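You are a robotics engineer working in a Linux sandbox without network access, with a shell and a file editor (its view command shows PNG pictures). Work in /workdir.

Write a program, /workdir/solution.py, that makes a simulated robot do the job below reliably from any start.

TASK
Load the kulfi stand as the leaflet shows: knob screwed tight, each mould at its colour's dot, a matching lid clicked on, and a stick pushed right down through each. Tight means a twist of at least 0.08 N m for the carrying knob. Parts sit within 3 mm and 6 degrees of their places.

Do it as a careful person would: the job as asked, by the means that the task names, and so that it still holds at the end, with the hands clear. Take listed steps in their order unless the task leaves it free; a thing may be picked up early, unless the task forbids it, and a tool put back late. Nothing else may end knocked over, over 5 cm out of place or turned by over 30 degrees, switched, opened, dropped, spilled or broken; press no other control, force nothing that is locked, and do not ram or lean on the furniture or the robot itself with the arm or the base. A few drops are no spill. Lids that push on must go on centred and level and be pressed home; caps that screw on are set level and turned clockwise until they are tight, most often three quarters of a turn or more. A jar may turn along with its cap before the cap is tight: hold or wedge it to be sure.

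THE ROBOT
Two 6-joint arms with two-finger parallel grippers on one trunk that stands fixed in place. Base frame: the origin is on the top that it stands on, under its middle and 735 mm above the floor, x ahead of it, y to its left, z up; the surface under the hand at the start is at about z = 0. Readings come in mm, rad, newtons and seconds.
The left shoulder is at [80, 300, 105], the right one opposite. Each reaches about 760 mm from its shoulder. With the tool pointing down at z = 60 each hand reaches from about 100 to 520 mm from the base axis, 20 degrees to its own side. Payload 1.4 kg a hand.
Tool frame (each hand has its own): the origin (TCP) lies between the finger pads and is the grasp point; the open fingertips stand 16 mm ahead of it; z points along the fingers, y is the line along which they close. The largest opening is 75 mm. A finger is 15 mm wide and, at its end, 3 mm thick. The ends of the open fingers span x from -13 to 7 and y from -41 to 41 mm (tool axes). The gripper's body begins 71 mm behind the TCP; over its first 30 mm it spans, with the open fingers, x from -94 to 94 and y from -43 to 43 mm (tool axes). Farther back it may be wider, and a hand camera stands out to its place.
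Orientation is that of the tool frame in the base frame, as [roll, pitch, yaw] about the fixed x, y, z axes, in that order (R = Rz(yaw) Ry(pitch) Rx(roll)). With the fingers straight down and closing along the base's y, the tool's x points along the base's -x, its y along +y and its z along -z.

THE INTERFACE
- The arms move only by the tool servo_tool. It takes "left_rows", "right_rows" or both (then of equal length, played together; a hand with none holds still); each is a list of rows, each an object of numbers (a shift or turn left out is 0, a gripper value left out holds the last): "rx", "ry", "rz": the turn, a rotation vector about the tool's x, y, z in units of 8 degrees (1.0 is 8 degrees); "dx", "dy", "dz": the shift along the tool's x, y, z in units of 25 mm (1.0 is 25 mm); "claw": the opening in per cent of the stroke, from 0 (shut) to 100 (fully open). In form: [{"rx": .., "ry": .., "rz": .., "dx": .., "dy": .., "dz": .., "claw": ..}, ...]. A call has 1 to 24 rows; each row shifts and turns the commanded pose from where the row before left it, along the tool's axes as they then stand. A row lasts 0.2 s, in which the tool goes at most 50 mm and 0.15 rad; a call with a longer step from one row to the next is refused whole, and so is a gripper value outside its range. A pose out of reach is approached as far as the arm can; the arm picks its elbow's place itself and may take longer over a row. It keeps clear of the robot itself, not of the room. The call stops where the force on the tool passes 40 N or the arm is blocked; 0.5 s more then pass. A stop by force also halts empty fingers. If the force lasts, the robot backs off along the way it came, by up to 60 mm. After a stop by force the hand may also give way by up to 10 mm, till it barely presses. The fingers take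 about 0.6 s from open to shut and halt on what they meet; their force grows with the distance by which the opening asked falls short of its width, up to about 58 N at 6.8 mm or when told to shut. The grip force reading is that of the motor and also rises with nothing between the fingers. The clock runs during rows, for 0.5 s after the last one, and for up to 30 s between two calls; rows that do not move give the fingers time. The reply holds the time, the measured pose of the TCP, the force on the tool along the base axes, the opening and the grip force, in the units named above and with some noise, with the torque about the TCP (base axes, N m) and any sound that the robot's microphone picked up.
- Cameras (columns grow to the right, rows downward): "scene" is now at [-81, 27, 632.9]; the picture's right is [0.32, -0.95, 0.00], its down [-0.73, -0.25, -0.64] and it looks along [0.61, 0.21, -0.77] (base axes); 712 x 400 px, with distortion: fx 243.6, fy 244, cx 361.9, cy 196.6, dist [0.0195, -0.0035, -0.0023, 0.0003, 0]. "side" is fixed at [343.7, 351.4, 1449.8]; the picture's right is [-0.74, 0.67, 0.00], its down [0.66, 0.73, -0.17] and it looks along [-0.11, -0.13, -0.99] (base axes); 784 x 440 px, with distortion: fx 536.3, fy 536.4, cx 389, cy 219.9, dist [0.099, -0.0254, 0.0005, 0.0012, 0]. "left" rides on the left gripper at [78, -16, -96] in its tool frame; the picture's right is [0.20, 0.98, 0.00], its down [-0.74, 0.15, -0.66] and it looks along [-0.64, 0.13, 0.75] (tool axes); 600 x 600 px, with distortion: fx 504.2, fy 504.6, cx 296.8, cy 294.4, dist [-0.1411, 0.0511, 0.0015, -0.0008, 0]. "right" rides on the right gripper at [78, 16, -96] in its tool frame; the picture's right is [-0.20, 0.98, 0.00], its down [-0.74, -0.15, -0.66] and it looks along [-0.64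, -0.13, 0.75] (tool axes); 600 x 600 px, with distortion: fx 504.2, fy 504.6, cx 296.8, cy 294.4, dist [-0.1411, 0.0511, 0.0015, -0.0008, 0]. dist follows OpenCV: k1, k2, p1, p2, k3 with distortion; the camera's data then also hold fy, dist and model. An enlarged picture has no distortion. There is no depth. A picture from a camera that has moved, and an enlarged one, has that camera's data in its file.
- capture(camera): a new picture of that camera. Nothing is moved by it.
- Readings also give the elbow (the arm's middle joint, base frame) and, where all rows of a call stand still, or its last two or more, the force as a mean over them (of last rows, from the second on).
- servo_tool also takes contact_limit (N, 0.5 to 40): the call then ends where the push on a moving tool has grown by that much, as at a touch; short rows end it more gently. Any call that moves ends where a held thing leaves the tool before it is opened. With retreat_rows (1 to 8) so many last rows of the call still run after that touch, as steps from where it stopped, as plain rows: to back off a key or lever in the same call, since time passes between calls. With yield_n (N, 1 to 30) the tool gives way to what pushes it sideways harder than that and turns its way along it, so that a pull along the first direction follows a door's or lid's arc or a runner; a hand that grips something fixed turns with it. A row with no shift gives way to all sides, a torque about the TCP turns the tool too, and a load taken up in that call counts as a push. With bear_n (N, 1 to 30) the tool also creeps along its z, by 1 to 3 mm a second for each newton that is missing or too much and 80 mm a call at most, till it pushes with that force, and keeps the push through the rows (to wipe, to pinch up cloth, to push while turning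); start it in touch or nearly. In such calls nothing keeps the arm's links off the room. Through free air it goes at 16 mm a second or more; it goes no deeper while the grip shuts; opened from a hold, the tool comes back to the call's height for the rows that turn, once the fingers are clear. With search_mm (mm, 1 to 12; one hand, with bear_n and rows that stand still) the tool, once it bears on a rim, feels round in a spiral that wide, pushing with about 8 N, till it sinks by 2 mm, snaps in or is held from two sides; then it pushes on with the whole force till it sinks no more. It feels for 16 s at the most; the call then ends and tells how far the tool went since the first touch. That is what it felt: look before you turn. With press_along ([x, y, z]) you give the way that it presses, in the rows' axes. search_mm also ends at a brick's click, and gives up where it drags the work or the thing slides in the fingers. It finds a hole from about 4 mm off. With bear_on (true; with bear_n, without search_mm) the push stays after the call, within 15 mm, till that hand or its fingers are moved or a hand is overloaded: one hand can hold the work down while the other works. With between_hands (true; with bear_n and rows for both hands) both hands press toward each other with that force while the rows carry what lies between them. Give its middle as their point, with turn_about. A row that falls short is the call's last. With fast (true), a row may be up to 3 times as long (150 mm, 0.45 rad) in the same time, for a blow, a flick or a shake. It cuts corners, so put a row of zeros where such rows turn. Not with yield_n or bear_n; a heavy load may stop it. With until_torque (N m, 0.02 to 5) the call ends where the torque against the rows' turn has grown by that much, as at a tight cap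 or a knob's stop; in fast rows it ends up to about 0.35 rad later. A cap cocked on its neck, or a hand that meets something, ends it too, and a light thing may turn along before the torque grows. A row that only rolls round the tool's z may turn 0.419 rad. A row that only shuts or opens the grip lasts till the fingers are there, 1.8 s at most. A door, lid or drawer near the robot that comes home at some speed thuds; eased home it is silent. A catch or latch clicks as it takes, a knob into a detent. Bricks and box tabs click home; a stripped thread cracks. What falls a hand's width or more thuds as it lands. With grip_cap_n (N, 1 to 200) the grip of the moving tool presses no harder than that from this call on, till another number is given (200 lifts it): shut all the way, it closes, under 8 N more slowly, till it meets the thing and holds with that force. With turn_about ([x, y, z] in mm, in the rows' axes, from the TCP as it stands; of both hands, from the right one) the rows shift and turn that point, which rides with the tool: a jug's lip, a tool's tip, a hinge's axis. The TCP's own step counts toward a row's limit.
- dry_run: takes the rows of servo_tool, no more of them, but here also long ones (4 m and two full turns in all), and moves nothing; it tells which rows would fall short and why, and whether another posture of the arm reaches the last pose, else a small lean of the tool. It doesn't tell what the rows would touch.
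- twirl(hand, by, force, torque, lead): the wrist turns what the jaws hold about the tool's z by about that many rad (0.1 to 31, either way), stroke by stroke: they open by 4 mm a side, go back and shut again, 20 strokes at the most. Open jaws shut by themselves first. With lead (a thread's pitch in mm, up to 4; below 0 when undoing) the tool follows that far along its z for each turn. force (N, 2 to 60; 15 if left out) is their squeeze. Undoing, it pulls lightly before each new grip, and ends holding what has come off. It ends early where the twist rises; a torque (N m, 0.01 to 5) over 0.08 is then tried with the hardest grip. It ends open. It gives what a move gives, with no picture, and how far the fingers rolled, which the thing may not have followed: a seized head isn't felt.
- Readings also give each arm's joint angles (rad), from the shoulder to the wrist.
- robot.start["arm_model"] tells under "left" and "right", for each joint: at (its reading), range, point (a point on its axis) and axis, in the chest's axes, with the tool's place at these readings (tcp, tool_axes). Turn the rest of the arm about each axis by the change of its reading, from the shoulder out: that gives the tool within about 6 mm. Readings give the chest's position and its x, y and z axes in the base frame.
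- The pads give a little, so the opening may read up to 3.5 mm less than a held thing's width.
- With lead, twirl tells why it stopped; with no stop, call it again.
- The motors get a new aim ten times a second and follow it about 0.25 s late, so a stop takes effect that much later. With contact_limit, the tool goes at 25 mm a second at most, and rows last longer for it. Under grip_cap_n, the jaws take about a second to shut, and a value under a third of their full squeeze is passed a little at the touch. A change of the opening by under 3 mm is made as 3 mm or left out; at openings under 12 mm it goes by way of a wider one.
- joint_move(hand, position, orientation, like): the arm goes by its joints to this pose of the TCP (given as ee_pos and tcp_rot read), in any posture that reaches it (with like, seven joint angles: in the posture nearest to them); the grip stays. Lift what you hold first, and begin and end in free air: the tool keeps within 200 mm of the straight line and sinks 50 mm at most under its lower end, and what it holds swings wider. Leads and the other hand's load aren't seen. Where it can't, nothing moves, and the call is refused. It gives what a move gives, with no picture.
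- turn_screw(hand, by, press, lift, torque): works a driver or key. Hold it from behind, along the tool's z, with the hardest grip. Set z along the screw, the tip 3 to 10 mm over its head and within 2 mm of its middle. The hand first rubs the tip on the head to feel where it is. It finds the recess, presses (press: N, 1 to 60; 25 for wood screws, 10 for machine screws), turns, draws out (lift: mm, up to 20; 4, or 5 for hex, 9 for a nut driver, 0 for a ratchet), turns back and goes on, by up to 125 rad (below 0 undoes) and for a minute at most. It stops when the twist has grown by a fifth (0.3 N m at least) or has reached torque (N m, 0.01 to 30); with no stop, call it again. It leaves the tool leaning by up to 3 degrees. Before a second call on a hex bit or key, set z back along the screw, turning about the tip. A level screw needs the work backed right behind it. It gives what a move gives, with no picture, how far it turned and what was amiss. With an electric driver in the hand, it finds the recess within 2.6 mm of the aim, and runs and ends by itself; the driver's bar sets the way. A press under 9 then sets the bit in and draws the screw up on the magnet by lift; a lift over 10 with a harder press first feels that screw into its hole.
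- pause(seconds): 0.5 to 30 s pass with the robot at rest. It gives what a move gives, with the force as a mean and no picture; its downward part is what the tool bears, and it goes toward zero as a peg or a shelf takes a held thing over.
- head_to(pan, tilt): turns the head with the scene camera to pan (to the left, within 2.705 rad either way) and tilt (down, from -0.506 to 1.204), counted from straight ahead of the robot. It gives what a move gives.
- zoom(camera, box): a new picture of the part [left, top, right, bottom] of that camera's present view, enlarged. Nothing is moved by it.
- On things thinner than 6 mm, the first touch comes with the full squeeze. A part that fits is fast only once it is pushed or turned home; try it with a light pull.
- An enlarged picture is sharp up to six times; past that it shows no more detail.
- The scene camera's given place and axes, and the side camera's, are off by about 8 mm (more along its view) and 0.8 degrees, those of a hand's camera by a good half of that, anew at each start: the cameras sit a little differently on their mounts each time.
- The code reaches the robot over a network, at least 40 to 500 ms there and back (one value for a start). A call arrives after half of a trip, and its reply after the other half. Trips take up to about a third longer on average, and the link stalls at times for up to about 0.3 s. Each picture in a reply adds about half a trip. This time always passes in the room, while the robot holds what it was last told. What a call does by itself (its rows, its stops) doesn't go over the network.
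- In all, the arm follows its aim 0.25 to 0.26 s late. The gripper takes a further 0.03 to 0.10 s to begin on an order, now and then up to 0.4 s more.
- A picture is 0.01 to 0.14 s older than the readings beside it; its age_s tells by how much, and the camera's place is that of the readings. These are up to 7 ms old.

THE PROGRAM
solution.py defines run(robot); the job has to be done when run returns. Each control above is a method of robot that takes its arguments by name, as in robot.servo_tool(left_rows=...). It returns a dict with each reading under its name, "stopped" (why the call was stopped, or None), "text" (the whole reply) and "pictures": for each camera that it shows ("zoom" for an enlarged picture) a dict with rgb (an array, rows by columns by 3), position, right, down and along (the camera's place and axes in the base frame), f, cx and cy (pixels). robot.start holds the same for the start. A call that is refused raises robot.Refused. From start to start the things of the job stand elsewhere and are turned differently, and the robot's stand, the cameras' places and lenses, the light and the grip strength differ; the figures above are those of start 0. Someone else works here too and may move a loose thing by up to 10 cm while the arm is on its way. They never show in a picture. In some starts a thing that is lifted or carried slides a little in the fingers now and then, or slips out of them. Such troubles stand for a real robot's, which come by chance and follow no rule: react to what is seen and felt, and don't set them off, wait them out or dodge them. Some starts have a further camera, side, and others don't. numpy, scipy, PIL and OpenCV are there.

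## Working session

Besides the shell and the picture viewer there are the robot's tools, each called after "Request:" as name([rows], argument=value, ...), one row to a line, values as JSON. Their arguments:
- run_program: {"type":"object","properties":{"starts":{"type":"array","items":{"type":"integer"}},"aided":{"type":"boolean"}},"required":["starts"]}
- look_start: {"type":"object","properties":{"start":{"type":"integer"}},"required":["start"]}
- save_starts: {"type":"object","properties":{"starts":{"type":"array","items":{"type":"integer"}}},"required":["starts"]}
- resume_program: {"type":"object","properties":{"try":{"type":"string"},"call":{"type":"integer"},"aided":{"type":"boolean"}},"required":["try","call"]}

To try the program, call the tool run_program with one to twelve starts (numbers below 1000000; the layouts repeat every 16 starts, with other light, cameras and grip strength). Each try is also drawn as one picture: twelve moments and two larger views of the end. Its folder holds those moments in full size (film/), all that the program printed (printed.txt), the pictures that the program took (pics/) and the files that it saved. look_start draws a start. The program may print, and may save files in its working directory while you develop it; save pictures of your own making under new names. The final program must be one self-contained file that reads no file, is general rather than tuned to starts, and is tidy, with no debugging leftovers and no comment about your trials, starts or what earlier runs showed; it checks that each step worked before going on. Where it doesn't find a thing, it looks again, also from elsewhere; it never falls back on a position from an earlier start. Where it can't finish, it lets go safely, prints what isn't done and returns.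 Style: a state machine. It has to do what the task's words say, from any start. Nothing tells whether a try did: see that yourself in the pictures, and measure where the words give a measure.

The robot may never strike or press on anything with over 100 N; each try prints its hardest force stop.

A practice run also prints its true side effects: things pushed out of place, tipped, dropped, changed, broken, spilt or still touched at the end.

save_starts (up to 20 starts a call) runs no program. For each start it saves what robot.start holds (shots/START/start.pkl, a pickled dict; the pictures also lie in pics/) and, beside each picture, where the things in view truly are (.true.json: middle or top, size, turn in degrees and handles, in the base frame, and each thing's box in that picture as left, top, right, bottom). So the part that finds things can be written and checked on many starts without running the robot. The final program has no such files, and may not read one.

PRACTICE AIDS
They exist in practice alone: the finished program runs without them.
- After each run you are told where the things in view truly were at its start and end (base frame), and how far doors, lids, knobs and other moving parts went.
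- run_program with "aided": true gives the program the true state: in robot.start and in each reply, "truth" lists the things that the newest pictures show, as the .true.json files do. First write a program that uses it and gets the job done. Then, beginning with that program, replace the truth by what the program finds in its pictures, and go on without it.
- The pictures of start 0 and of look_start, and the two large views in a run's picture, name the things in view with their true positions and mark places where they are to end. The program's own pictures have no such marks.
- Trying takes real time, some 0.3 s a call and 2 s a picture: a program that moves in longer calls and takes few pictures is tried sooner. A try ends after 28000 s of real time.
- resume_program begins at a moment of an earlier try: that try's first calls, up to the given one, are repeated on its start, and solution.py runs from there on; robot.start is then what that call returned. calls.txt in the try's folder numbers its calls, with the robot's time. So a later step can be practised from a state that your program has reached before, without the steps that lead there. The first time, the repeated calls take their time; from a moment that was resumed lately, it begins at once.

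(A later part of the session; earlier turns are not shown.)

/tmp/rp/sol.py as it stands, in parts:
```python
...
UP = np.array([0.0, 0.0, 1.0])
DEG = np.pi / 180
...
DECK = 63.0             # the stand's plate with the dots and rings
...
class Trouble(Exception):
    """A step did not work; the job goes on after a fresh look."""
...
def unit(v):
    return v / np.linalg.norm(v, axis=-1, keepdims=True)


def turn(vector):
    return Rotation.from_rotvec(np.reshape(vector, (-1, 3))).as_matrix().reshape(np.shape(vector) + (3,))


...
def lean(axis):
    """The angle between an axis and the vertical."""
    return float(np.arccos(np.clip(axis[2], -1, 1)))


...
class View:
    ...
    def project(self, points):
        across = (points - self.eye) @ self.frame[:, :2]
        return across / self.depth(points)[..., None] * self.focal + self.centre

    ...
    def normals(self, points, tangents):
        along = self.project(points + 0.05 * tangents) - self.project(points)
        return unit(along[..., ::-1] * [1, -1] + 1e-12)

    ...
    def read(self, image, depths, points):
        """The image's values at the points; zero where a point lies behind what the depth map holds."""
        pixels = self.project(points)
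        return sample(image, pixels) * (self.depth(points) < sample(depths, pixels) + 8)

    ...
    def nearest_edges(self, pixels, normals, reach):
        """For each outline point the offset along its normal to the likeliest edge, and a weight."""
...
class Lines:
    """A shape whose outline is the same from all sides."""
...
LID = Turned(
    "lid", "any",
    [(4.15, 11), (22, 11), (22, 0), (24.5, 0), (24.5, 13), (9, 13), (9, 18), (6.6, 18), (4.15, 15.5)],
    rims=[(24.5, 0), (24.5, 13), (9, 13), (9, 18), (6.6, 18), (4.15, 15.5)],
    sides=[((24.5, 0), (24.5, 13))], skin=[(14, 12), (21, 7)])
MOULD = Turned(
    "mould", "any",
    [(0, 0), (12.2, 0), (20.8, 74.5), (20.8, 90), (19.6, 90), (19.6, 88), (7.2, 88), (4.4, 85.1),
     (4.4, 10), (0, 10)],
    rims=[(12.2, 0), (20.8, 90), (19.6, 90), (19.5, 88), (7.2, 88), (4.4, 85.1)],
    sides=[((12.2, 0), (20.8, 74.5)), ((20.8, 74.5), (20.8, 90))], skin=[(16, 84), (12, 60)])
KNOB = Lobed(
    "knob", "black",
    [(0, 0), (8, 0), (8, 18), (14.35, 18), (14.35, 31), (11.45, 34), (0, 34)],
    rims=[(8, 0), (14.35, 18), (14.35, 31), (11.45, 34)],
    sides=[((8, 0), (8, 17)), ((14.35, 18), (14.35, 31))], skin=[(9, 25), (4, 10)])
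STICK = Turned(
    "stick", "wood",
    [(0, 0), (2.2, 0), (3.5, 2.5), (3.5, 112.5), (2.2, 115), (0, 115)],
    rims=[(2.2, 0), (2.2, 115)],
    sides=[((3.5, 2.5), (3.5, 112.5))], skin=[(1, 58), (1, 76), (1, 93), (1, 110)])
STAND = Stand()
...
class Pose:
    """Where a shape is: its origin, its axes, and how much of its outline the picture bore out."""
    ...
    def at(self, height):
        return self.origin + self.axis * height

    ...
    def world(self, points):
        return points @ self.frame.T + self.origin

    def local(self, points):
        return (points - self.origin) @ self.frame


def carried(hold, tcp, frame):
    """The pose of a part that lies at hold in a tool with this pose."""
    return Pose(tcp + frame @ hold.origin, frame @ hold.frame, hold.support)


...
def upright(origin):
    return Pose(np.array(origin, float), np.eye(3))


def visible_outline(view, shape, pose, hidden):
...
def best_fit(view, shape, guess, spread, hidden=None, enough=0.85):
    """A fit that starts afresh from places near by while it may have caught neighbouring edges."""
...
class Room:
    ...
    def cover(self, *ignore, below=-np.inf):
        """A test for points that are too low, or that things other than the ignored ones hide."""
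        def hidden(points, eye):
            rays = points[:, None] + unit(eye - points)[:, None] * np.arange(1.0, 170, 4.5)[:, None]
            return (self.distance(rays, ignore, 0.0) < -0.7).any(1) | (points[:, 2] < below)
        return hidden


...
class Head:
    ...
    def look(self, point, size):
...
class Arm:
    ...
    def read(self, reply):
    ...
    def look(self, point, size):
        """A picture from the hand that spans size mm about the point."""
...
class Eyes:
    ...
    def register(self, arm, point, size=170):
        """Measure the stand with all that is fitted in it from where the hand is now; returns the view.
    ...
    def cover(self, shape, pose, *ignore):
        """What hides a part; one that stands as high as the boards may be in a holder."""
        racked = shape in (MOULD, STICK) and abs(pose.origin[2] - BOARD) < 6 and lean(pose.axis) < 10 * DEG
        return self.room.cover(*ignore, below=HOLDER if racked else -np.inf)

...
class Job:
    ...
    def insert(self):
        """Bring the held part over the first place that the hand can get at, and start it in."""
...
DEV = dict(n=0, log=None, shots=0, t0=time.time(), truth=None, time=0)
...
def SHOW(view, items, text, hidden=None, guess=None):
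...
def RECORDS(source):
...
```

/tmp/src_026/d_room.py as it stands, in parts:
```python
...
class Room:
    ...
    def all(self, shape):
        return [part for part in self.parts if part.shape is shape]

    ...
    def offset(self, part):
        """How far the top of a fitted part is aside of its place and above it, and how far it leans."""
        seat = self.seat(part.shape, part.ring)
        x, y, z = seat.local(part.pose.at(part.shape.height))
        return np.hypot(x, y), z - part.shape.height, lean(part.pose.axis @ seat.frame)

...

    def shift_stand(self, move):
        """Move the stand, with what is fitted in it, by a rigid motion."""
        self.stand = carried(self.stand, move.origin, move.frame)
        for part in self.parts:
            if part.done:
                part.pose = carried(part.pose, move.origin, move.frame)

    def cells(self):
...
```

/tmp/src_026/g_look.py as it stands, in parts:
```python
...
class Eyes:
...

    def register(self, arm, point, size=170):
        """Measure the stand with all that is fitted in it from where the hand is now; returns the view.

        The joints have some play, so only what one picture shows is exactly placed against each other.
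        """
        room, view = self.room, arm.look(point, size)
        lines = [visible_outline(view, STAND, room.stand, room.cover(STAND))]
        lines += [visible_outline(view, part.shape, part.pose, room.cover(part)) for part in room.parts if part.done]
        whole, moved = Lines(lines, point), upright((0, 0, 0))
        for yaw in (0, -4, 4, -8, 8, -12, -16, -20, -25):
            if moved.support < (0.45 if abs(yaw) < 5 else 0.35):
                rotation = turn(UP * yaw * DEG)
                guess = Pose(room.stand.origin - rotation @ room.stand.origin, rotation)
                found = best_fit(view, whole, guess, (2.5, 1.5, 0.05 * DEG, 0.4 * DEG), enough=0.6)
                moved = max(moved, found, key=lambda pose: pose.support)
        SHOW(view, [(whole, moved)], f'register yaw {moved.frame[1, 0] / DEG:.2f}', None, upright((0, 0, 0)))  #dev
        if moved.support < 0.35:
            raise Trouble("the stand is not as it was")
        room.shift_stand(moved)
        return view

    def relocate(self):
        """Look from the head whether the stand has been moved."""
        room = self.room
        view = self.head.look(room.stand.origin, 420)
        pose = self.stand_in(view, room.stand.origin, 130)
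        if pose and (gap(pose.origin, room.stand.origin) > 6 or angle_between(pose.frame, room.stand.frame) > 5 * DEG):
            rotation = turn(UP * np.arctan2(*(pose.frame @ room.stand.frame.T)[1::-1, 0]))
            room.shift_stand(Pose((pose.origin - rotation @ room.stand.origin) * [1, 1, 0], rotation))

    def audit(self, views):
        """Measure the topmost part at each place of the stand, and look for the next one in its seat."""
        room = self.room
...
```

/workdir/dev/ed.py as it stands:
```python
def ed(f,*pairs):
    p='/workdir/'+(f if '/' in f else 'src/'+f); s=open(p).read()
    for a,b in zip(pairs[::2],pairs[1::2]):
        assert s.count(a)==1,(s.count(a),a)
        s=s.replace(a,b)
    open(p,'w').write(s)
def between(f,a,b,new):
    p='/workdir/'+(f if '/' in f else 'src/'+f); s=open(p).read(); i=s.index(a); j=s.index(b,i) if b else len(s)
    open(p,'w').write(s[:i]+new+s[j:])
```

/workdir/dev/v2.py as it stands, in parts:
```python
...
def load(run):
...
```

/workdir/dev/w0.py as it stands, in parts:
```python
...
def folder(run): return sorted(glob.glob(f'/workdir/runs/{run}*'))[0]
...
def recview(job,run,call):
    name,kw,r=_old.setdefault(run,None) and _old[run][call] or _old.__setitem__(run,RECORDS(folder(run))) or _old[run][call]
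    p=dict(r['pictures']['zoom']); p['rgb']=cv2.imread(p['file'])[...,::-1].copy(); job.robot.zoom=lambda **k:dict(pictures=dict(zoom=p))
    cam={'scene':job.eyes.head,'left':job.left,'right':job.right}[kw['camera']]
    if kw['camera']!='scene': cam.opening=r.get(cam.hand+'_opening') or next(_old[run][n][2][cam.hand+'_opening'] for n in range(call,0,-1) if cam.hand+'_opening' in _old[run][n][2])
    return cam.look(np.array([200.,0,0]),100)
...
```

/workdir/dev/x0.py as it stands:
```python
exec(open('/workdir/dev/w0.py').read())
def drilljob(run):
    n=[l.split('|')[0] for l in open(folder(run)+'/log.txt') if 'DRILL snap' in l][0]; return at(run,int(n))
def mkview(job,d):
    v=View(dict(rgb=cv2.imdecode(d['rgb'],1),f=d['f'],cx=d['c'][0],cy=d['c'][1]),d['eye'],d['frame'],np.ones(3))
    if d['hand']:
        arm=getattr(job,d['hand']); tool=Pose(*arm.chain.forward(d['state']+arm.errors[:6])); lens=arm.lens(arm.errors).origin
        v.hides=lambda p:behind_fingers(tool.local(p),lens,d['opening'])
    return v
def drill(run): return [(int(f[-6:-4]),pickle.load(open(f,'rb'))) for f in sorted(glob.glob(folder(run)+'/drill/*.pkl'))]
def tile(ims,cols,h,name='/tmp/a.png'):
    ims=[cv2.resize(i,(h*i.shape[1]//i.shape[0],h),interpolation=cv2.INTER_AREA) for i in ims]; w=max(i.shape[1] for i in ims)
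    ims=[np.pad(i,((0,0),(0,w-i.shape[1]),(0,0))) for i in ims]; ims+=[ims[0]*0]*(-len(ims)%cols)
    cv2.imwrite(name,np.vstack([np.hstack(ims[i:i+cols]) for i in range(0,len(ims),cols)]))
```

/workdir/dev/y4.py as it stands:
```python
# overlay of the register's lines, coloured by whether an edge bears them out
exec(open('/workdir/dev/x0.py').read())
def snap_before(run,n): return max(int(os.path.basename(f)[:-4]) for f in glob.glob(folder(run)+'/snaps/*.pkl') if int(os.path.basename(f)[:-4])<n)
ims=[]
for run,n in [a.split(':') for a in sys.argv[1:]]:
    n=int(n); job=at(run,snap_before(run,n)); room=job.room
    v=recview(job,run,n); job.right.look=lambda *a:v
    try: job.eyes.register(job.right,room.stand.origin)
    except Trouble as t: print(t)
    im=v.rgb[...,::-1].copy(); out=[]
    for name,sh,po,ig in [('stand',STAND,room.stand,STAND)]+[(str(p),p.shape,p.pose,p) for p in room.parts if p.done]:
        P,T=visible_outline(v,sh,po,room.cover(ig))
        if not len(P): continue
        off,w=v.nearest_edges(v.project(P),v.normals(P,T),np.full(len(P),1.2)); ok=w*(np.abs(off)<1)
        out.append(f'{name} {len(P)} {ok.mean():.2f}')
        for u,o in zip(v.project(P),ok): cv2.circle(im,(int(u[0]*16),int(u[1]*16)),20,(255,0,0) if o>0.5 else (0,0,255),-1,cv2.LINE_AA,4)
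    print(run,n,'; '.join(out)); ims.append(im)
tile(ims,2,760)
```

```bash
cd /workdir && cat dev/devpart.py; ls runs/026_start33 | head -30; tail -c 3000 runs/026_start33/printed.txt
```

```text
# ================================================================ dev only
import os, pickle, time, traceback, glob, resource
np.set_printoptions(precision=2, suppress=True, linewidth=200, legacy='1.25')
DEV = dict(n=0, log=None, shots=0, t0=time.time(), truth=None, time=0)
def LOG(*a):
    if DEV['log'] is None: DEV['log'] = open('log.txt', 'w')
    print('%d|%.0f' % (DEV['n'], DEV['time']), *[round(float(x), 2) if isinstance(x, (float, np.floating)) else x for x in a], file=DEV['log'], flush=True)
def SHOW(view, items, text, hidden=None, guess=None):
    sh, po = items[0]
    if po is None: LOG('see', text, None); return
    LOG('see', text, 'sup', po.support, po.origin, 'lean', lean(po.axis) / DEG, *(('d', po.world(sh.middle) - guess.world(sh.middle)) if guess else ()))
    if not DEV.get('draw'): return
    im = view.rgb[..., ::-1].copy()
    P, T = visible_outline(view, sh, po, hidden)
    for u in view.project(P): cv2.circle(im, (int(u[0] * 16), int(u[1] * 16)), 16, (255, 0, 0) if sh.name in ('mould', 'lid') else (0, 0, 255), -1, cv2.LINE_AA, 4)
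    cv2.putText(im, '%d %s %.2f' % (DEV['n'], text, po.support), (4, 20), 0, 0.7, (0, 255, 255), 2)
    DEV['shots'] += 1; os.makedirs('fits', exist_ok=True); cv2.imwrite('fits/%04d_%03d.jpg' % (DEV['n'], DEV['shots'] % 1000), im)
def TRUTH(job):
    pickle.dump([(s[0].hand if hasattr(s[0],"hand") else "head", s[1], "stand" if s[2] is STAND else (str(s[2]), s[2].shape.height, s[2].pose.origin.copy()), s[3], s[4]) for s in job.eyes.calibration.sightings], open("sight.pkl", "wb"))
    T = list(DEV.get('alltruth', {}).values())
    for p in job.room.parts:
        c = p.pose.world(p.shape.middle); t = min(T, key=lambda t: np.linalg.norm(c - t['centre']), default=None)
        LOG('part', str(p), c, 'lean', lean(p.pose.axis) / DEG, 'err', c - t['centre'] if t and np.linalg.norm(c - t['centre']) < 30 else None)
def SNAP(job, state):
    room = job.room; P = lambda p: p and (p.origin, p.frame); I = lambda p: room.parts.index(p) if p else None
    start = {k: v for k, v in job.robot.start.items() if k not in ('truth', 'text')}
    start['pictures'] = {k: dict(p, rgb=p['rgb'].shape) for k, p in start['pictures'].items()}
    D = dict(state=state, stand=P(room.stand), parts=[dict(vars(p), shape=p.shape.name, pose=P(p.pose)) for p in room.parts],
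             holders=[(b.low, b.high) for b in room.holders], leaflet=room.leaflet, basket=room.basket, bare=np.packbits(room.bare),
             arms=[(a.errors, a.reading, a.opening, I(a.load), P(a.hold), a.random) for a in job.arms], balance=[c.balance for c in job.eyes.calibration.cameras], grips=[(a.grip and vars(a.grip), a.barred) for a in job.arms], head=(job.eyes.head.errors, job.eyes.head.stated),
             start=start, part=I(job.part), job={k: v for k, v in vars(job).items() if k in ('ring', 'calibrated', 'checks', 'troubles', 'hints')})
    os.makedirs('snaps', exist_ok=True)
    if not os.path.exists('snaps/%d.pkl' % DEV['n']): pickle.dump(D, open('snaps/%d.pkl' % DEV['n'], 'wb'))
def RESTORE(job, D):
    if not D: return job.survey
    room = job.room; P = lambda p: p and Pose(*p); S = {s.name: s for s in COUNTS}
    room.stand = P(D['stand']); room.parts = [Part(**dict(p, shape=S[p['shape']], pose=P(p['pose']))) for p in D['parts']]; I = lambda i: None if i is None else room.parts[i]
    room.holders = [Box(*b) for b in D['holders']]; room.leaflet, room.basket = D['leaflet'], D['basket']
    room.bare = np.unpackbits(D['bare'])[:room.bare.size].reshape(room.bare.shape) > 0
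    for a, (e, q, o, l, h, r) in zip(job.arms, D['arms']):
        a.correct(e); a.reading, a.opening, a.load, a.hold, a.random = q, o, I(l), P(h), r
    for a, (g, b) in zip(job.arms, D.get('grips', [(None, [])] * 2)): a.grip, a.barred = Grip(**g) if g else a.load and GRIPS[a.load.shape][0], list(b)
    for c, b in zip(job.eyes.calibration.cameras, D.get('balance', ())): c.balance = b
    job.eyes.head.errors, job.eyes.head.stated = D['head']; vars(job).update(D['job']); job.part = I(D['part'])
    return getattr(job, BEGIN or D['state'])
def VIEW(v):
    cam, state = v.source
    return dict(rgb=cv2.imencode('.png', v.rgb)[1], f=v.focal, c=v.centre, eye=v.eye, frame=v.frame, hand=getattr(cam, 'hand', None), state=state, opening=getattr(cam, 'opening', 0))
def DRILL(job):
    room, eyes, hands = job.room, job.eyes, job.hands; rng = np.random.default_rng(int(abs(room.stand.origin[0]) * 100))
    S, L, M = room.all(STICK), room.all(LID), room.all(MOULD); os.makedirs('drill', exist_ok=True); SNAP(job, 'choose'); LOG('DRILL snap')
    for n, part in enumerate(S[:3] + room.all(KNOB) + L + S[3:] + M[:5]):
        arm = job.right if part.shape in (STICK, KNOB) else job.left
        try:
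            job.park(arm.other); hands.take(arm, part)
            before = {tuple(t['centre']) for t in arm.reply.get('truth', ())}; claw = 100 * (arm.grip.width + 5) / 75
            if rng.random() < 0.3: arm.load = None; arm.servo([{'claw': claw}]); how = 'lift'
            else:
                goal = room.stand.origin * [1, 1, 0] + heading(rng.uniform(0, 6.3)) * 66 * (part.shape is STICK) + UP * (225 if part.shape is STICK else 165) if arm is job.right else np.array([190., 20, 110 if part.shape is MOULD else 40]) if rng.random() < 0.4 else np.array([215., -70, 165])
                vias = arm.route(arm.postures(goal, tool_frame(np.arctan2(*(goal - arm.chain.base)[1::-1]), (0 if part.shape is KNOB else 26) * DEG))[0], arm.opening)
                rows = arm.rows(vias, 22); k = int(rng.uniform(0.15, 0.95) * len(rows)); arm.load = None; rows[k]['claw'] = claw; arm.servo(rows[:k + 4]); how = 'way'
            where = arm.pose[0]; part.lose(); r = job.robot.pause(seconds=2)
            hands.get_clear(arm); job.park(arm); over = eyes.overview(); r = job.robot.pause(seconds=0.5)
            new = [t for t in r.get('truth', ()) if tuple(t['centre']) not in before and part.shape.name in t['name'].split()[-1]]
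            LOG('DROP', n, str(part), how, where, [(t['centre'], t['tilt']) for t in new])
            seen = [h for h in eyes.glimpses(over) if all(gap(h, o) > 30 for o in DEV.setdefault('old', []))] if part.shape is LID else []
            place = np.array(new[0]['centre']) + rng.normal(0, 12, 3) if new else min(seen, key=lambda h: gap(h, where), default=where)
            place = place * [1, 1, 0] + 25 * UP; DEV.setdefault('old', []).append(place)
            a = job.right if place[1] < 60 else job.left; job.park(a.other); ahead = np.arctan2(*(place - a.chain.base)[1::-1])
            near = [VIEW(a.look(place, 300)) for side in (-45, 0, 45) if eyes.vantage(a, place, ahead + side * DEG)]
            pickle.dump(dict(part=room.parts.index(part), where=where, place=place, truth=new, over=[VIEW(v) for v in over], near=near), open('drill/%02d.pkl' % n, 'wb'))
        except Exception as e:
            LOG('TROUBLE', traceback.format_exc()[-400:]); arm.load = None; hands.get_clear(arm)
def LOAD(source, first):
    D = pickle.load(open(f'{source}/snaps/{first}.pkl', 'rb'))
    for p in D['start']['pictures'].values(): p['rgb'] = np.zeros(p['rgb'], np.uint8)
    return D
def RECORDS(source):
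    f = open(source + '/rec.pkl', 'rb'); old = {}
    while True:
        try: r = pickle.load(f)
        except Exception: break
        old[r[3] if len(r) > 3 else len(old)] = r[:3]
    pics = sorted(glob.glob(source + '/pics/*_zoom.png'), key=lambda f: int(os.path.basename(f).split('_')[0]))
    for n in sorted(old)[::-1]:
        for k, p in old[n][2].get('pictures', {}).items():
            if not os.path.isabs(p['file']): p['file'] = pics.pop() if k == 'zoom' else source + '/' + p['file']
    return old
class Recorder:
    """Logs calls; begins at a snapshot of an earlier try and replays its calls up to `upto`."""
    def __init__(self, robot, source=None, first=0, upto=0):
        self.robot, self.upto, self.old = robot, upto, RECORDS(source) if upto > first else {}
        self.out = open('rec.pkl', 'wb'); self.Refused = getattr(robot, 'Refused', RuntimeError)
        DEV['snap'] = LOAD(source, first) if first else None
        self.start = DEV['snap']['start'] if first else self.keep('start', {}, self.recall(0) if source else robot.start)
        DEV['n'] = first
    def recall(self, n):
        r = self.old[n][2]
        return dict(r, pictures={k: dict(p, rgb=cv2.imread(p['file'])[..., ::-1].copy()) for k, p in r.get('pictures', {}).items()})
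    def keep(self, name, kw, r):
        lean_r = dict(r, pictures={k: dict({a: b for a, b in p.items() if a != 'rgb'}, file=p.get('file') or 'pics/%03d_%s.png' % (DEV['n'], k)) for k, p in (r.get('pictures') or {}).items()})
        pickle.dump((name, kw, lean_r, DEV['n']), self.out); self.out.flush(); return r
    def __getattr__(self, name):
        def call(**kw):
            DEV['n'] += 1
            if DEV['n'] <= self.upto:
                if DEV['n'] not in self.old or self.old[DEV['n']][0] != name: raise SystemExit('replay ends at %d (%s)' % (DEV['n'], name))
                r = self.recall(DEV['n'])
            else: r = getattr(self.robot, name)(**kw)
            DEV['time'] = r.get('time', DEV['time'])
            if name != 'zoom':
                h = 'left' if 'left_rows' in kw or kw.get('hand') == 'left' else 'right'
                extra = [l for l in r['text'].split('\n') if l and not l.startswith(('left_', 'right_', 'time:', 'chest', 'head pan', 'truth', 'left joints allow', 'right joints allow'))]
                LOG('  ', name[:5], h[0], len(kw.get(h + '_rows', ())), {k: v for k, v in kw.items() if 'rows' not in k} or '', r.get(h + '_ee_pos'), 'F', r.get(h + '_ft_force'), 'T', r.get(h + '_wrist_torque'), 'o', r.get(h + '_opening'), r.get(h + '_grasp_force'), (r.get('stopped') or '')[:70], ' '.join(extra)[:300])
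            for t in r.get('truth') or ():
                key = (t['name'], tuple(t['centre']), t.get('tilt'), t.get('turned', t.get('turn', t.get('yaw'))) if 'knob' in t['name'] else '')
                if key not in DEV.setdefault('known', set()) and DEV['n'] > 12: LOG('     truth', *key)
                DEV['known'].add(key); DEV.setdefault('alltruth', {})[key[:2]] = t
            return self.keep(name, kw, r)
        return call
_run = run
def run(robot):
    try: _run(Recorder(robot, *RESUME))
    except Exception: LOG(traceback.format_exc()); print(traceback.format_exc()[-500:])
    LOG('END real', time.time() - DEV['t0'], 'cpu', time.process_time())
calls.txt
film
film.png
log.txt
pics
printed.txt
rec.pkl
sight.pkl
snaps
solution.py
insert: the pink mould slipped out of the fingers
fetch: the pink mould is not seen where it was
insert: the stand is not as it was
insert: the stand is not as it was
insert: the stand is not as it was
check: the stand is not as it was
check: the stand is not as it was
check: the stand is not as it was
check: the stand is not as it was
check: the stand is not as it was
check: the stand is not as it was
check: the stand is not as it was
check: the stand is not as it was
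check: the stand is not as it was
check: the stand is not as it was
check: the stand is not as it was
The kulfi stand is loaded.
```

```bash
cd /workdir && cat > dev/z1.py <<'EOF'
# per-piece refits at register calls
exec(open('/workdir/dev/x0.py').read())
def snap_before(run,n): return max(int(os.path.basename(f)[:-4]) for f in glob.glob(folder(run)+'/snaps/*.pkl') if int(os.path.basename(f)[:-4])<n)
for run,n in [a.split(':') for a in sys.argv[1:]]:
    n=int(n); job=at(run,snap_before(run,n)); room=job.room
    v=recview(job,run,n); job.right.look=lambda *a:v
    try: job.eyes.register(job.right,room.stand.origin)
    except Trouble as t: print(t)
    print(run,n,'eye rel',room.stand.local(v.eye))
    for name,sh,po,ig in [('stand',STAND,room.stand,STAND)]+[(str(p),p.shape,p.pose,p) for p in room.parts if p.done]:
        P,T=visible_outline(v,sh,po,room.cover(ig))
        if len(P)<12: continue
        off,w=v.nearest_edges(v.project(P),v.normals(P,T),np.full(len(P),1.2)); ok=w*(np.abs(off)<1)
        mid=po.at(sh.height-5)
        L=Lines([(P,T)],mid); f=best_fit(v,L,upright((0,0,0)),(2,1,1.5*DEG,0.1*DEG))
        rel=room.stand.local(mid)-(STAND.rings[ig.ring] if ig is not STAND and ig.ring<6 else 0)
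        print('  %-13s r%s n%4d ok %.2f -> %.2f'%(name,getattr(ig,'ring',''),len(P),ok.mean(),f.support),'move',f.world(mid)-mid,'lean %.1f'%(lean(f.axis)/DEG),'was at',rel+UP*(DECK-sh.height+5))
EOF
python3 dev/z1.py 026_start33:1092 026_start33:1155 026_start40:1080
```

```text
the stand is not as it was
026_start33 1092 eye rel [-147.56  -37.32  228.02]
  stand         r n 208 ok 0.09 -> 0.71 move [-3.07  0.07 -0.8 ] lean 1.2 was at [ 0.  0. 63.]
  orange lid    r5 n 190 ok 0.13 -> 0.65 move [-1.95  1.26 -0.21] lean 0.6 was at [-1.61 -1.14 97.22]
  green lid     r4 n 166 ok 0.09 -> 0.77 move [-4.08 -1.63  0.31] lean 0.6 was at [ 1.53 -0.29 96.65]
  pink lid      r0 n  86 ok 0.30 -> 0.88 move [-1.34 -0.01 -0.23] lean 0.3 was at [-1.12  0.13 95.93]
  green mould   r1 n  19 ok 0.36 -> 0.53 move [-0.79  0.89  0.04] lean 0.7 was at [-0.86 -0.67 16.67]
  knob          r6 n 158 ok 0.13 -> 0.22 move [-3.08  0.33 -0.27] lean 1.3 was at [  1.85  -0.34 128.52]
  pink mould    r0 n  26 ok 0.23 -> 0.52 move [-0.47  0.98  0.03] lean 0.1 was at [-0.11 -0.62 16.01]
  stick         r5 n  39 ok 0.00 -> 0.73 move [-0.42  1.84  0.  ] lean 0.1 was at [-1.93 -0.73 42.2 ]
  stick         r0 n  51 ok 0.31 -> 0.84 move [-0.84 -1.2  -0.67] lean 0.2 was at [-4.31  1.03 43.74]
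  orange mould  r5 n  26 ok 0.04 -> 0.84 move [-1.76  0.83 -0.16] lean 0.4 was at [ 0.44 -0.98 16.93]
  green lid     r1 n  29 ok 0.24 -> 0.84 move [-2.02 -0.57 -0.46] lean 0.4 was at [-0.85 -0.21 95.95]
the stand is not as it was
026_start33 1155 eye rel [-115.8   126.5   209.05]
  stand         r n 216 ok 0.64 -> 0.66 move [ 0.66 -0.5  -0.32] lean 0.4 was at [ 0. -0. 63.]
  orange lid    r5 n  92 ok 0.22 -> 0.69 move [0.78 1.16 0.07] lean 0.4 was at [-1.61 -1.14 97.22]
  green lid     r4 n 176 ok 0.23 -> 0.81 move [ 0.65 -1.17  0.1 ] lean 0.7 was at [ 1.52 -0.41 96.02]
  orange lid    r2 n  57 ok 0.21 -> 0.63 move [ 0.74 -0.73  0.28] lean 0.3 was at [ 0.96 -0.46 95.17]
  pink lid      r0 n 185 ok 0.17 -> 0.83 move [ 2.74 -1.11  0.69] lean 0.4 was at [-1.12  0.13 95.93]
  pink lid      r3 n 161 ok 0.12 -> 0.81 move [-0.45 -1.84  0.27] lean 0.6 was at [ 1.51  0.93 96.11]
  green mould   r1 n  15 ok 0.52 -> 0.67 move [ 1.67 -0.67  0.19] lean 0.4 was at [-0.86 -0.67 16.67]
  green mould   r4 n  18 ok 0.23 -> 0.57 move [-0.67 -1.35  0.04] lean 0.4 was at [ 2.82 -0.82 16.23]
  knob          r6 n 155 ok 0.26 -> 0.39 move [-0.16 -1.69  0.07] lean 1.4 was at [  1.85  -0.34 128.52]
  pink mould    r0 n  21 ok 0.48 -> 0.48 move [-0.02 -0.07 -0.  ] lean 0.0 was at [-0.11 -0.62 16.01]
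  stick         r2 n  56 ok 0.09 -> 0.91 move [ 0.6  -1.19  0.21] lean 0.2 was at [ 1.49 -0.52 39.93]
  stick         r3 n  58 ok 0.16 -> 0.97 move [1.28 0.97 0.1 ] lean 0.4 was at [-2.    0.42 42.44]
  stick         r4 n  49 ok 0.02 -> 0.86 move [-0.73 -1.69  0.1 ] lean 0.3 was at [ 2.54  0.19 40.55]
  stick         r5 n  49 ok 0.32 -> 0.89 move [0.32 0.66 0.01] lean 0.5 was at [-1.93 -0.73 42.2 ]
  stick         r1 n  56 ok 0.21 -> 0.96 move [ 1.94 -1.94  0.61] lean 0.1 was at [-0.33 -0.09 40.47]
  stick         r0 n  60 ok 0.73 -> 0.88 move [ 0.38 -0.12  0.25] lean 0.2 was at [-4.31  1.03 43.74]
  orange mould  r5 n  24 ok 0.52 -> 0.66 move [-0.07 -0.1  -0.  ] lean 0.5 was at [ 0.44 -0.98 16.93]
  green lid     r1 n 188 ok 0.12 -> 0.79 move [ 2.51 -1.15  0.54] lean 0.5 was at [-0.85 -0.21 95.95]
the stand is not as it was
026_start40 1080 eye rel [-146.87  -22.03  230.15]
  stand         r n 210 ok 0.07 -> 0.44 move [-0.09 -2.9  -0.33] lean 1.2 was at [ 0.  0. 63.]
  green lid     r4 n 169 ok 0.15 -> 0.74 move [-2.97 -1.5  -0.81] lean 0.6 was at [-0.75  0.57 98.19]
  pink lid      r0 n  86 ok 0.07 -> 0.80 move [-2.87 -1.15 -1.18] lean 0.8 was at [-0.12 -2.54 98.49]
  pink mould    r0 n  25 ok 0.48 -> 0.49 move [ 0.01 -0.03 -0.  ] lean 0.1 was at [ 1.44 -2.85 16.61]
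  orange mould  r5 n  30 ok 0.35 -> 0.42 move [-0.14  0.02 -0.01] lean 0.5 was at [-0.32 -1.61 16.86]
  knob          r6 n 149 ok 0.08 -> 0.74 move [-1.96 -0.71 -1.32] lean 1.1 was at [  1.73  -0.36 128.89]
  stick         r5 n  58 ok 0.16 -> 0.89 move [-1.7  -0.1  -0.54] lean 0.3 was at [-2.76 -1.42 43.87]
  stick         r0 n  54 ok 0.08 -> 0.80 move [-3.03  0.26 -1.  ] lean 0.3 was at [ 3.14 -3.62 41.5 ]
  orange lid    r5 n 187 ok 0.16 -> 0.72 move [-1.33 -0.85 -0.81] lean 0.6 was at [-1.46 -1.05 97.59]
```

```bash
cd /workdir && cat > /tmp/t.py <<'EOF'
exec(open('/workdir/dev/x0.py').read())
for s in (32,33,35,37,38,40,41,42):
    R=RECORDS(folder(f'026_start{s}'))
    n=max(k for k in R if R[k][2].get('truth'))
    T=R[n][2]['truth']
    if s==32: print(T[0]); print([t['name'] for t in T])
    out={}
    for t in T: out.setdefault(t['name'].split()[-1] if 'stick' not in t['name'] else 'stick',[]).append(t['centre'])
    for k,v in out.items():
        v=np.array(v,float)
        if len(v)>=4:
            A=np.c_[2*v[:,:2],np.ones(len(v))]; c=np.linalg.lstsq(A,(v[:,:2]**2).sum(1),rcond=None)[0]
            print(s,k,len(v),'centre',c[:2],'R %.2f'%np.sqrt(c[2]+c[0]**2+c[1]**2),'z',v[:,2])
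        else: print(s,k,v)
EOF
python3 /tmp/t.py
```

```text
{'name': 'pista kulfi mould', 'centre': [278.0, -205.0, 63.0], 'size': [42.0, 40.0, 90.0], 'yaw': 179.0, 'tilt': 0, 'foot_top_z': [18.0, 108.0]}
['pista kulfi mould', 'bamboo stick', 'mango kulfi mould', 'bamboo stick', 'rose kulfi mould', 'bamboo stick', 'pista kulfi mould', 'bamboo stick', 'mango kulfi mould', 'bamboo stick', 'rose kulfi mould', 'bamboo stick', 'carrying knob', 'mould lid', 'mould lid', 'mould lid']
32 mould 6 centre [ 280.99 -138.83] R 66.26 z [63. 63. 63. 63. 63. 63.]
32 stick 6 centre [ 281.37 -139.06] R 66.20 z [101. 101. 101. 101. 101. 101.]
32 knob [[ 281. -139.  147.]]
32 lid [[ 278. -205.  107.]
 [ 225. -103.  107.]
 [ 340. -108.  107.]]
33 mould 6 centre [ 281.63 -139.4 ] R 66.03 z [63. 63. 63. 63. 63. 63.]
33 stick 6 centre [ 281.08 -140.02] R 65.71 z [101. 101. 101. 101. 101. 101.]
33 knob [[ 282. -139.  147.]]
33 lid [[ 285.  -74.  107.]
 [ 226. -104.  107.]
 [ 341. -109.  107.]]
35 mould 6 centre [ 281.09 -188.55] R 66.05 z [63. 63. 63. 63. 63. 63.]
35 stick 6 centre [ 281.24 -188.66] R 66.54 z [101. 101. 101. 101. 101. 101.]
35 knob [[ 281. -189.  147.]]
35 lid [[ 283. -122.  107.]
 [ 226. -153.  107.]
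 [ 223. -220.  107.]]
37 mould 6 centre [ 283.39 -188.78] R 65.99 z [63. 63. 63. 63. 63. 63.]
37 stick 6 centre [ 283.4  -188.77] R 65.86 z [101. 101. 101. 101. 101. 101.]
37 knob [[ 283. -189.  147.]]
37 lid [[ 285. -123.  107.]
 [ 226. -155.  107.]
 [ 341. -157.  107.]]
38 mould 6 centre [ 232.36 -139.08] R 66.13 z [63. 63. 63. 63. 63. 63.]
38 stick 6 centre [ 231.45 -140.13] R 66.09 z [101. 101. 101. 101. 101. 101.]
38 knob [[ 232. -139.  147.]]
38 lid [[ 231. -205.  107.]
 [ 176. -105.  107.]
 [ 291. -108.  107.]]
40 mould 6 centre [ 281.61 -139.72] R 66.14 z [63. 63. 63. 63. 63. 63.]
40 stick 6 centre [ 281.99 -139.96] R 66.66 z [101. 101. 101. 101. 101. 101.]
40 knob [[ 282. -139.  147.]]
40 lid [[ 283.  -73.  107.]
 [ 225. -107.  107.]
 [ 224. -173.  107.]]
41 mould 6 centre [ 283. -189.] R 65.91 z [63. 63. 63. 63. 63. 63.]
41 stick 6 centre [ 284. -189.] R 65.91 z [101. 101. 101. 101. 101. 101.]
41 knob [[ 283. -189.  147.]]
41 lid [[ 284. -123.  107.]
 [ 226. -156.  107.]
 [ 340. -156.  107.]]
42 mould 6 centre [ 281.61 -187.25] R 66.25 z [63. 63. 63. 63. 63. 63.]
42 stick 6 centre [ 282.18 -187.34] R 66.26 z [101. 101. 101. 101. 101. 101.]
42 knob [[ 281. -188.  147.]]
42 lid [[ 286. -121.  107.]
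 [ 226. -151.  107.]
 [ 341. -158.  107.]]
```

```bash
cd /workdir && cp -r src /tmp/src_026b && cat > /tmp/e.py <<'EOF'
import sys; sys.path.insert(0,'dev')
from ed import *
between('src/g_look.py','    def register(self','    def relocate(self','''    def register(self, arm, point, size=170):
        """Measure the stand with all that is fitted in it from where the hand is now; returns the view.

        The joints have some play, so only what one picture shows is exactly placed against each other.
        The parts have some play in the stand too, so each is then fitted by itself.
        """
        room, view = self.room, arm.look(point, size)
        things = [(STAND, STAND, room.stand)] + [(part, part.shape, part.pose) for part in room.parts if part.done]
        lines = {thing: visible_outline(view, shape, pose, room.cover(thing)) for thing, shape, pose in things}
        pieces = {thing: Lines([line], line[0].mean(0)) for thing, line in lines.items() if len(line[0]) > 20}
        sizes = np.array([len(piece.points) for piece in pieces.values()])
        best = 0.0, None, None
        for yaw in (0, -4, 4, -8, 8, -12, -16, -20, -25):
            if best[0] < (0.6 if abs(yaw) < 5 else 0.45):
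                rotation = turn(UP * yaw * DEG)
                guess = Pose(room.stand.origin - rotation @ room.stand.origin, rotation)
                whole = best_fit(view, Lines(lines.values(), point), guess, (2.5, 1.5, 0.05 * DEG, 0.4 * DEG), enough=0.6)
                moves = {thing: best_fit(view, piece, whole, (1, 0.4, (0.05 if thing is STAND else 0.3) * DEG, 0.1 * DEG), enough=0.6)
                         for thing, piece in pieces.items()}
                support = sizes @ [move.support for move in moves.values()] / (sizes.sum() + 20)
                best = max(best, (support, whole, moves), key=lambda found: found[0])
        support, whole, moves = best
        DEV['reg'] = support, whole and whole.support  #dev
        if support < 0.42:
            raise Trouble("the stand is not as it was")
        SHOW(view, [(Lines(lines.values(), point), whole)], f'register {support:.2f} yaw {whole.frame[1, 0] / DEG:.2f}', None, upright((0, 0, 0)))  #dev
        moves = {thing: move for thing, move in moves.items() if move.support > min(0.5, support)}
        rest = [move.world(pieces[thing].points) - whole.world(pieces[thing].points) for thing, move in moves.items()]
        room.shift_stand(replace(whole, origin=whole.origin + np.vstack(rest).mean(0)), moves)
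        return view

''')
ed('src/d_room.py','''    def shift_stand(self, move):
        """Move the stand, with what is fitted in it, by a rigid motion."""
        self.stand = carried(self.stand, move.origin, move.frame)
        for part in self.parts:
            if part.done:
                part.pose = carried(part.pose, move.origin, move.frame)
''','''    def shift_stand(self, common, own=()):
        """Move the stand and what is fitted in it by a common rigid motion, or each by its own."""
        def moved(thing, pose):
            move = own[thing] if thing in own else common
            return carried(pose, move.origin, move.frame)

        self.stand = moved(STAND, self.stand)
        for part in self.parts:
            if part.done:
                part.pose = moved(part, part.pose)
''')
EOF
python3 /tmp/e.py; cat dev/ed.py
cat > dev/z2.py <<'EOF'
# walk through all register calls of a run, carrying the refreshed poses along
exec(open('/workdir/dev/x0.py').read())
import re
def snaps(run): return sorted(int(os.path.basename(f)[:-4]) for f in glob.glob(folder(run)+'/snaps/*.pkl'))
SHIFT=np.array(eval(os.environ.get('SHIFT','0,0,0')),float)
for run in sys.argv[1:]:
    calls=[(int(l.split('|')[0]),float(l.split('sup ')[1].split()[0])) for l in open(folder(run)+'/log.txt') if 'see register' in l]
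    S=snaps(run); prev=None; cur=None; out=[]; t0=time.process_time()
    for n,old in calls[::7 if SHIFT.any() else 1]:
        s=max(k for k in S if k<n)
        if s!=cur or SHIFT.any():
            job=at(run,s); room=job.room; cur=s
            if prev and not SHIFT.any():
                rel=lambda p,st:Pose(st.local(p.origin),st.frame.T@p.frame)
                for p,q in zip(room.parts,prev.parts):
                    if p.done and q.done: r=rel(q.pose,prev.stand); p.pose=carried(r,room.stand.origin,room.stand.frame)
            if SHIFT.any(): room.shift_stand(upright(SHIFT))
        if 'look' in vars(job.right): del job.right.look
        v=recview(job,run,n); job.right.look=lambda *a:v
        if job.right.load: job.right.load.pose=carried(job.right.hold,*job.right.pose)
        try: job.eyes.register(job.right,v.eye+v.frame@unit(np.r_[(np.array(v.rgb.shape[1::-1])/2-v.centre)/v.focal,1])*150)
        except Trouble as t: pass
        out.append((n,old,*[x or 0 for x in DEV['reg']])); prev=room
    o=np.array(out)
    print(run,len(o),'cpu %.0f'%(time.process_time()-t0),'old pct',np.percentile(o[:,1],[0,10,50,100]),'rigid',np.percentile(o[:,3],[0,10,50,100]),'new',np.percentile(o[:,2],[0,10,50,90,100]),'worst',o[np.argsort(o[:,2])[:4],0])
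    if not SHIFT.any():
        for sh in (KNOB,MOULD,LID,STICK): print('   ',sh.name,[np.round(np.array(room.offset(p))/[1,1,DEG],1).tolist() for p in room.all(sh) if p.done])
EOF
(python3 dev/z2.py 026_start33 026_start32 > /tmp/o1 2>&1 &  python3 dev/z2.py 026_start40 026_start35 > /tmp/o2 2>&1; wait); cat /tmp/o1 /tmp/o2
```

```text
def ed(f,*pairs):
    p='/workdir/'+(f if '/' in f else 'src/'+f); s=open(p).read()
    for a,b in zip(pairs[::2],pairs[1::2]):
        assert s.count(a)==1,(s.count(a),a)
        s=s.replace(a,b)
    open(p,'w').write(s)
def between(f,a,b,new):
    p='/workdir/'+(f if '/' in f else 'src/'+f); s=open(p).read(); i=s.index(a); j=s.index(b,i) if b else len(s)
    open(p,'w').write(s[:i]+new+s[j:])
026_start33 152 cpu 31 old pct [0.31 0.36 0.47 0.83] rigid [0.21 0.47 0.62 0.81] new [0.44 0.55 0.66 0.74 0.78] worst [409. 452. 454. 407.]
    knob [[0.4, 0.6, 0.4]]
    mould [[1.3, 1.8, 0.5], [1.0, -0.1, 0.3], [0.9, 0.7, 0.6], [0.6, 1.3, 1.6], [0.8, 1.5, 0.3], [0.5, 1.8, 0.4]]
    lid [[0.7, -1.3, 0.8], [0.3, -0.6, 0.1], [0.7, -1.2, 0.3], [0.4, -1.3, 0.9], [0.2, 0.6, 0.7], [0.8, -1.7, 0.6]]
    stick [[3.5, -2.6, 0.1], [1.3, -1.7, 0.6], [4.3, -2.5, 0.6], [1.1, -1.2, 0.3], [2.4, -2.4, 0.3], [2.0, 0.3, 0.5]]
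026_start32 135 cpu 22 old pct [0.39 0.45 0.55 0.86] rigid [0.38 0.51 0.67 0.85] new [0.41 0.51 0.68 0.79 0.82] worst [379. 426. 377. 431.]
    knob [[0.5, 0.4, 0.2]]
    mould [[2.0, 0.6, 0.3], [2.1, -0.3, 0.3], [0.5, -0.0, 0.6], [0.5, -0.3, 0.3], [0.9, -0.6, 0.7], [1.8, 0.2, 0.4]]
    lid [[1.2, -0.4, 0.2], [0.9, 1.2, 0.1], [1.2, 0.6, 0.3], [0.4, 0.9, 0.2], [0.5, 0.3, 0.2], [1.1, 0.1, 0.2]]
    stick [[0.3, -0.2, 0.4], [0.7, -1.6, 0.2], [2.5, -1.0, 0.3], [0.7, -0.8, 0.3], [2.5, -2.2, 0.1], [0.6, -0.4, 0.2]]
026_start40 166 cpu 26 old pct [0.34 0.42 0.49 0.8 ] rigid [0.22 0.52 0.65 0.79] new [0.49 0.62 0.69 0.75 0.77] worst [282. 274. 272. 270.]
    knob [[1.9, -0.6, 0.6]]
    mould [[2.2, 0.7, 0.4], [1.0, 0.7, 0.7], [1.3, 0.8, 0.7], [0.8, -0.3, 0.4], [0.4, 0.3, 0.9], [0.5, 0.4, 0.4]]
    lid [[1.0, 0.6, 0.3], [0.5, -1.1, 0.3], [0.6, -0.1, 0.2], [0.8, -0.4, 0.5], [1.0, -0.4, 0.7], [0.3, 1.3, 0.3]]
    stick [[2.1, -3.0, 0.5], [0.7, -1.3, 0.1], [0.7, 0.4, 0.4], [0.7, -1.4, 0.4], [1.7, -1.3, 0.2], [2.4, -1.5, 0.6]]
026_start35 130 cpu 19 old pct [0.4  0.5  0.6  0.84] rigid [0.44 0.55 0.72 0.84] new [0.49 0.6  0.72 0.78 0.8 ] worst [366. 356. 364. 360.]
    knob [[0.6, -0.0, 0.7]]
    mould [[2.6, 0.2, 0.3], [1.5, 0.5, 0.4], [1.0, 0.7, 0.2], [1.3, 0.2, 0.2], [1.6, 0.1, 0.4], [0.4, -0.4, 0.2]]
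    lid [[0.3, -0.6, 0.2], [0.6, 0.1, 0.2], [0.7, 0.4, 0.2], [0.5, 1.0, 0.1], [1.5, 0.2, 0.3], [1.8, -0.0, 0.0]]
    stick [[0.7, -0.5, 0.3], [0.4, -1.2, 0.3], [0.3, -0.6, 0.1], [0.3, -0.9, 0.3], [1.0, 0.4, 0.2], [0.9, -0.4, 0.3]]
```

```bash
cd /workdir && (SHIFT=14,9,0 python3 dev/z2.py 026_start33 026_start32 > /tmp/o1 2>&1 &  SHIFT=-30,25,0 python3 dev/z2.py 026_start40 026_start35 > /tmp/o2 2>&1; wait); cat /tmp/o1 /tmp/o2; grep -E "^(409|452|407)\|.*register" runs/026_start33/log.txt;  grep -E "^(379|426)\|.*register" runs/026_start32/log.txt; python3 dev/y4.py 026_start33:409 026_start32:379
```

```text
026_start33 22 cpu 11 old pct [0.34 0.39 0.49 0.82] rigid [0.06 0.07 0.09 0.14] new [0.08 0.09 0.12 0.17 0.2 ] worst [750. 991. 943. 409.]
026_start32 20 cpu 8 old pct [0.43 0.47 0.54 0.85] rigid [0.05 0.08 0.11 0.38] new [0.09 0.11 0.14 0.19 0.43] worst [256. 997. 118.  90.]
026_start40 24 cpu 9 old pct [0.37 0.41 0.49 0.8 ] rigid [0.05 0.06 0.09 0.15] new [0.07 0.1  0.11 0.15 0.22] worst [860. 922. 842. 381.]
026_start35 19 cpu 8 old pct [0.46 0.52 0.6  0.83] rigid [0.05 0.07 0.1  0.34] new [0.09 0.11 0.12 0.2  0.26] worst [929. 178. 123. 775.]
407|775 see register yaw 0.03 sup 0.44 [0.32 0.3  0.62] lean 0.01 d [0.38 0.44 0.59]
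409|777 see register yaw 0.01 sup 0.44 [-0.05 -0.3  -0.48] lean 0.01 d [-0.01 -0.23 -0.52]
452|841 see register yaw -0.12 sup 0.4 [1.59 1.52 0.31] lean 0.01 d [1.43 0.88 0.28]
379|776 see register yaw -0.08 sup 0.45 [-0.26  0.59  0.22] lean 0.01 d [-0.4   0.14  0.19]
426|851 see register yaw -0.22 sup 0.51 [ 0.3   1.46 -0.2 ] lean 0.01 d [ 0.03  0.39 -0.19]
the stand is not as it was
026_start33 409 stand 151 0.40; knob 117 0.11; orange mould 21 0.05
026_start32 379 stand 139 0.57; knob 97 0.08; orange mould 16 0.15
```

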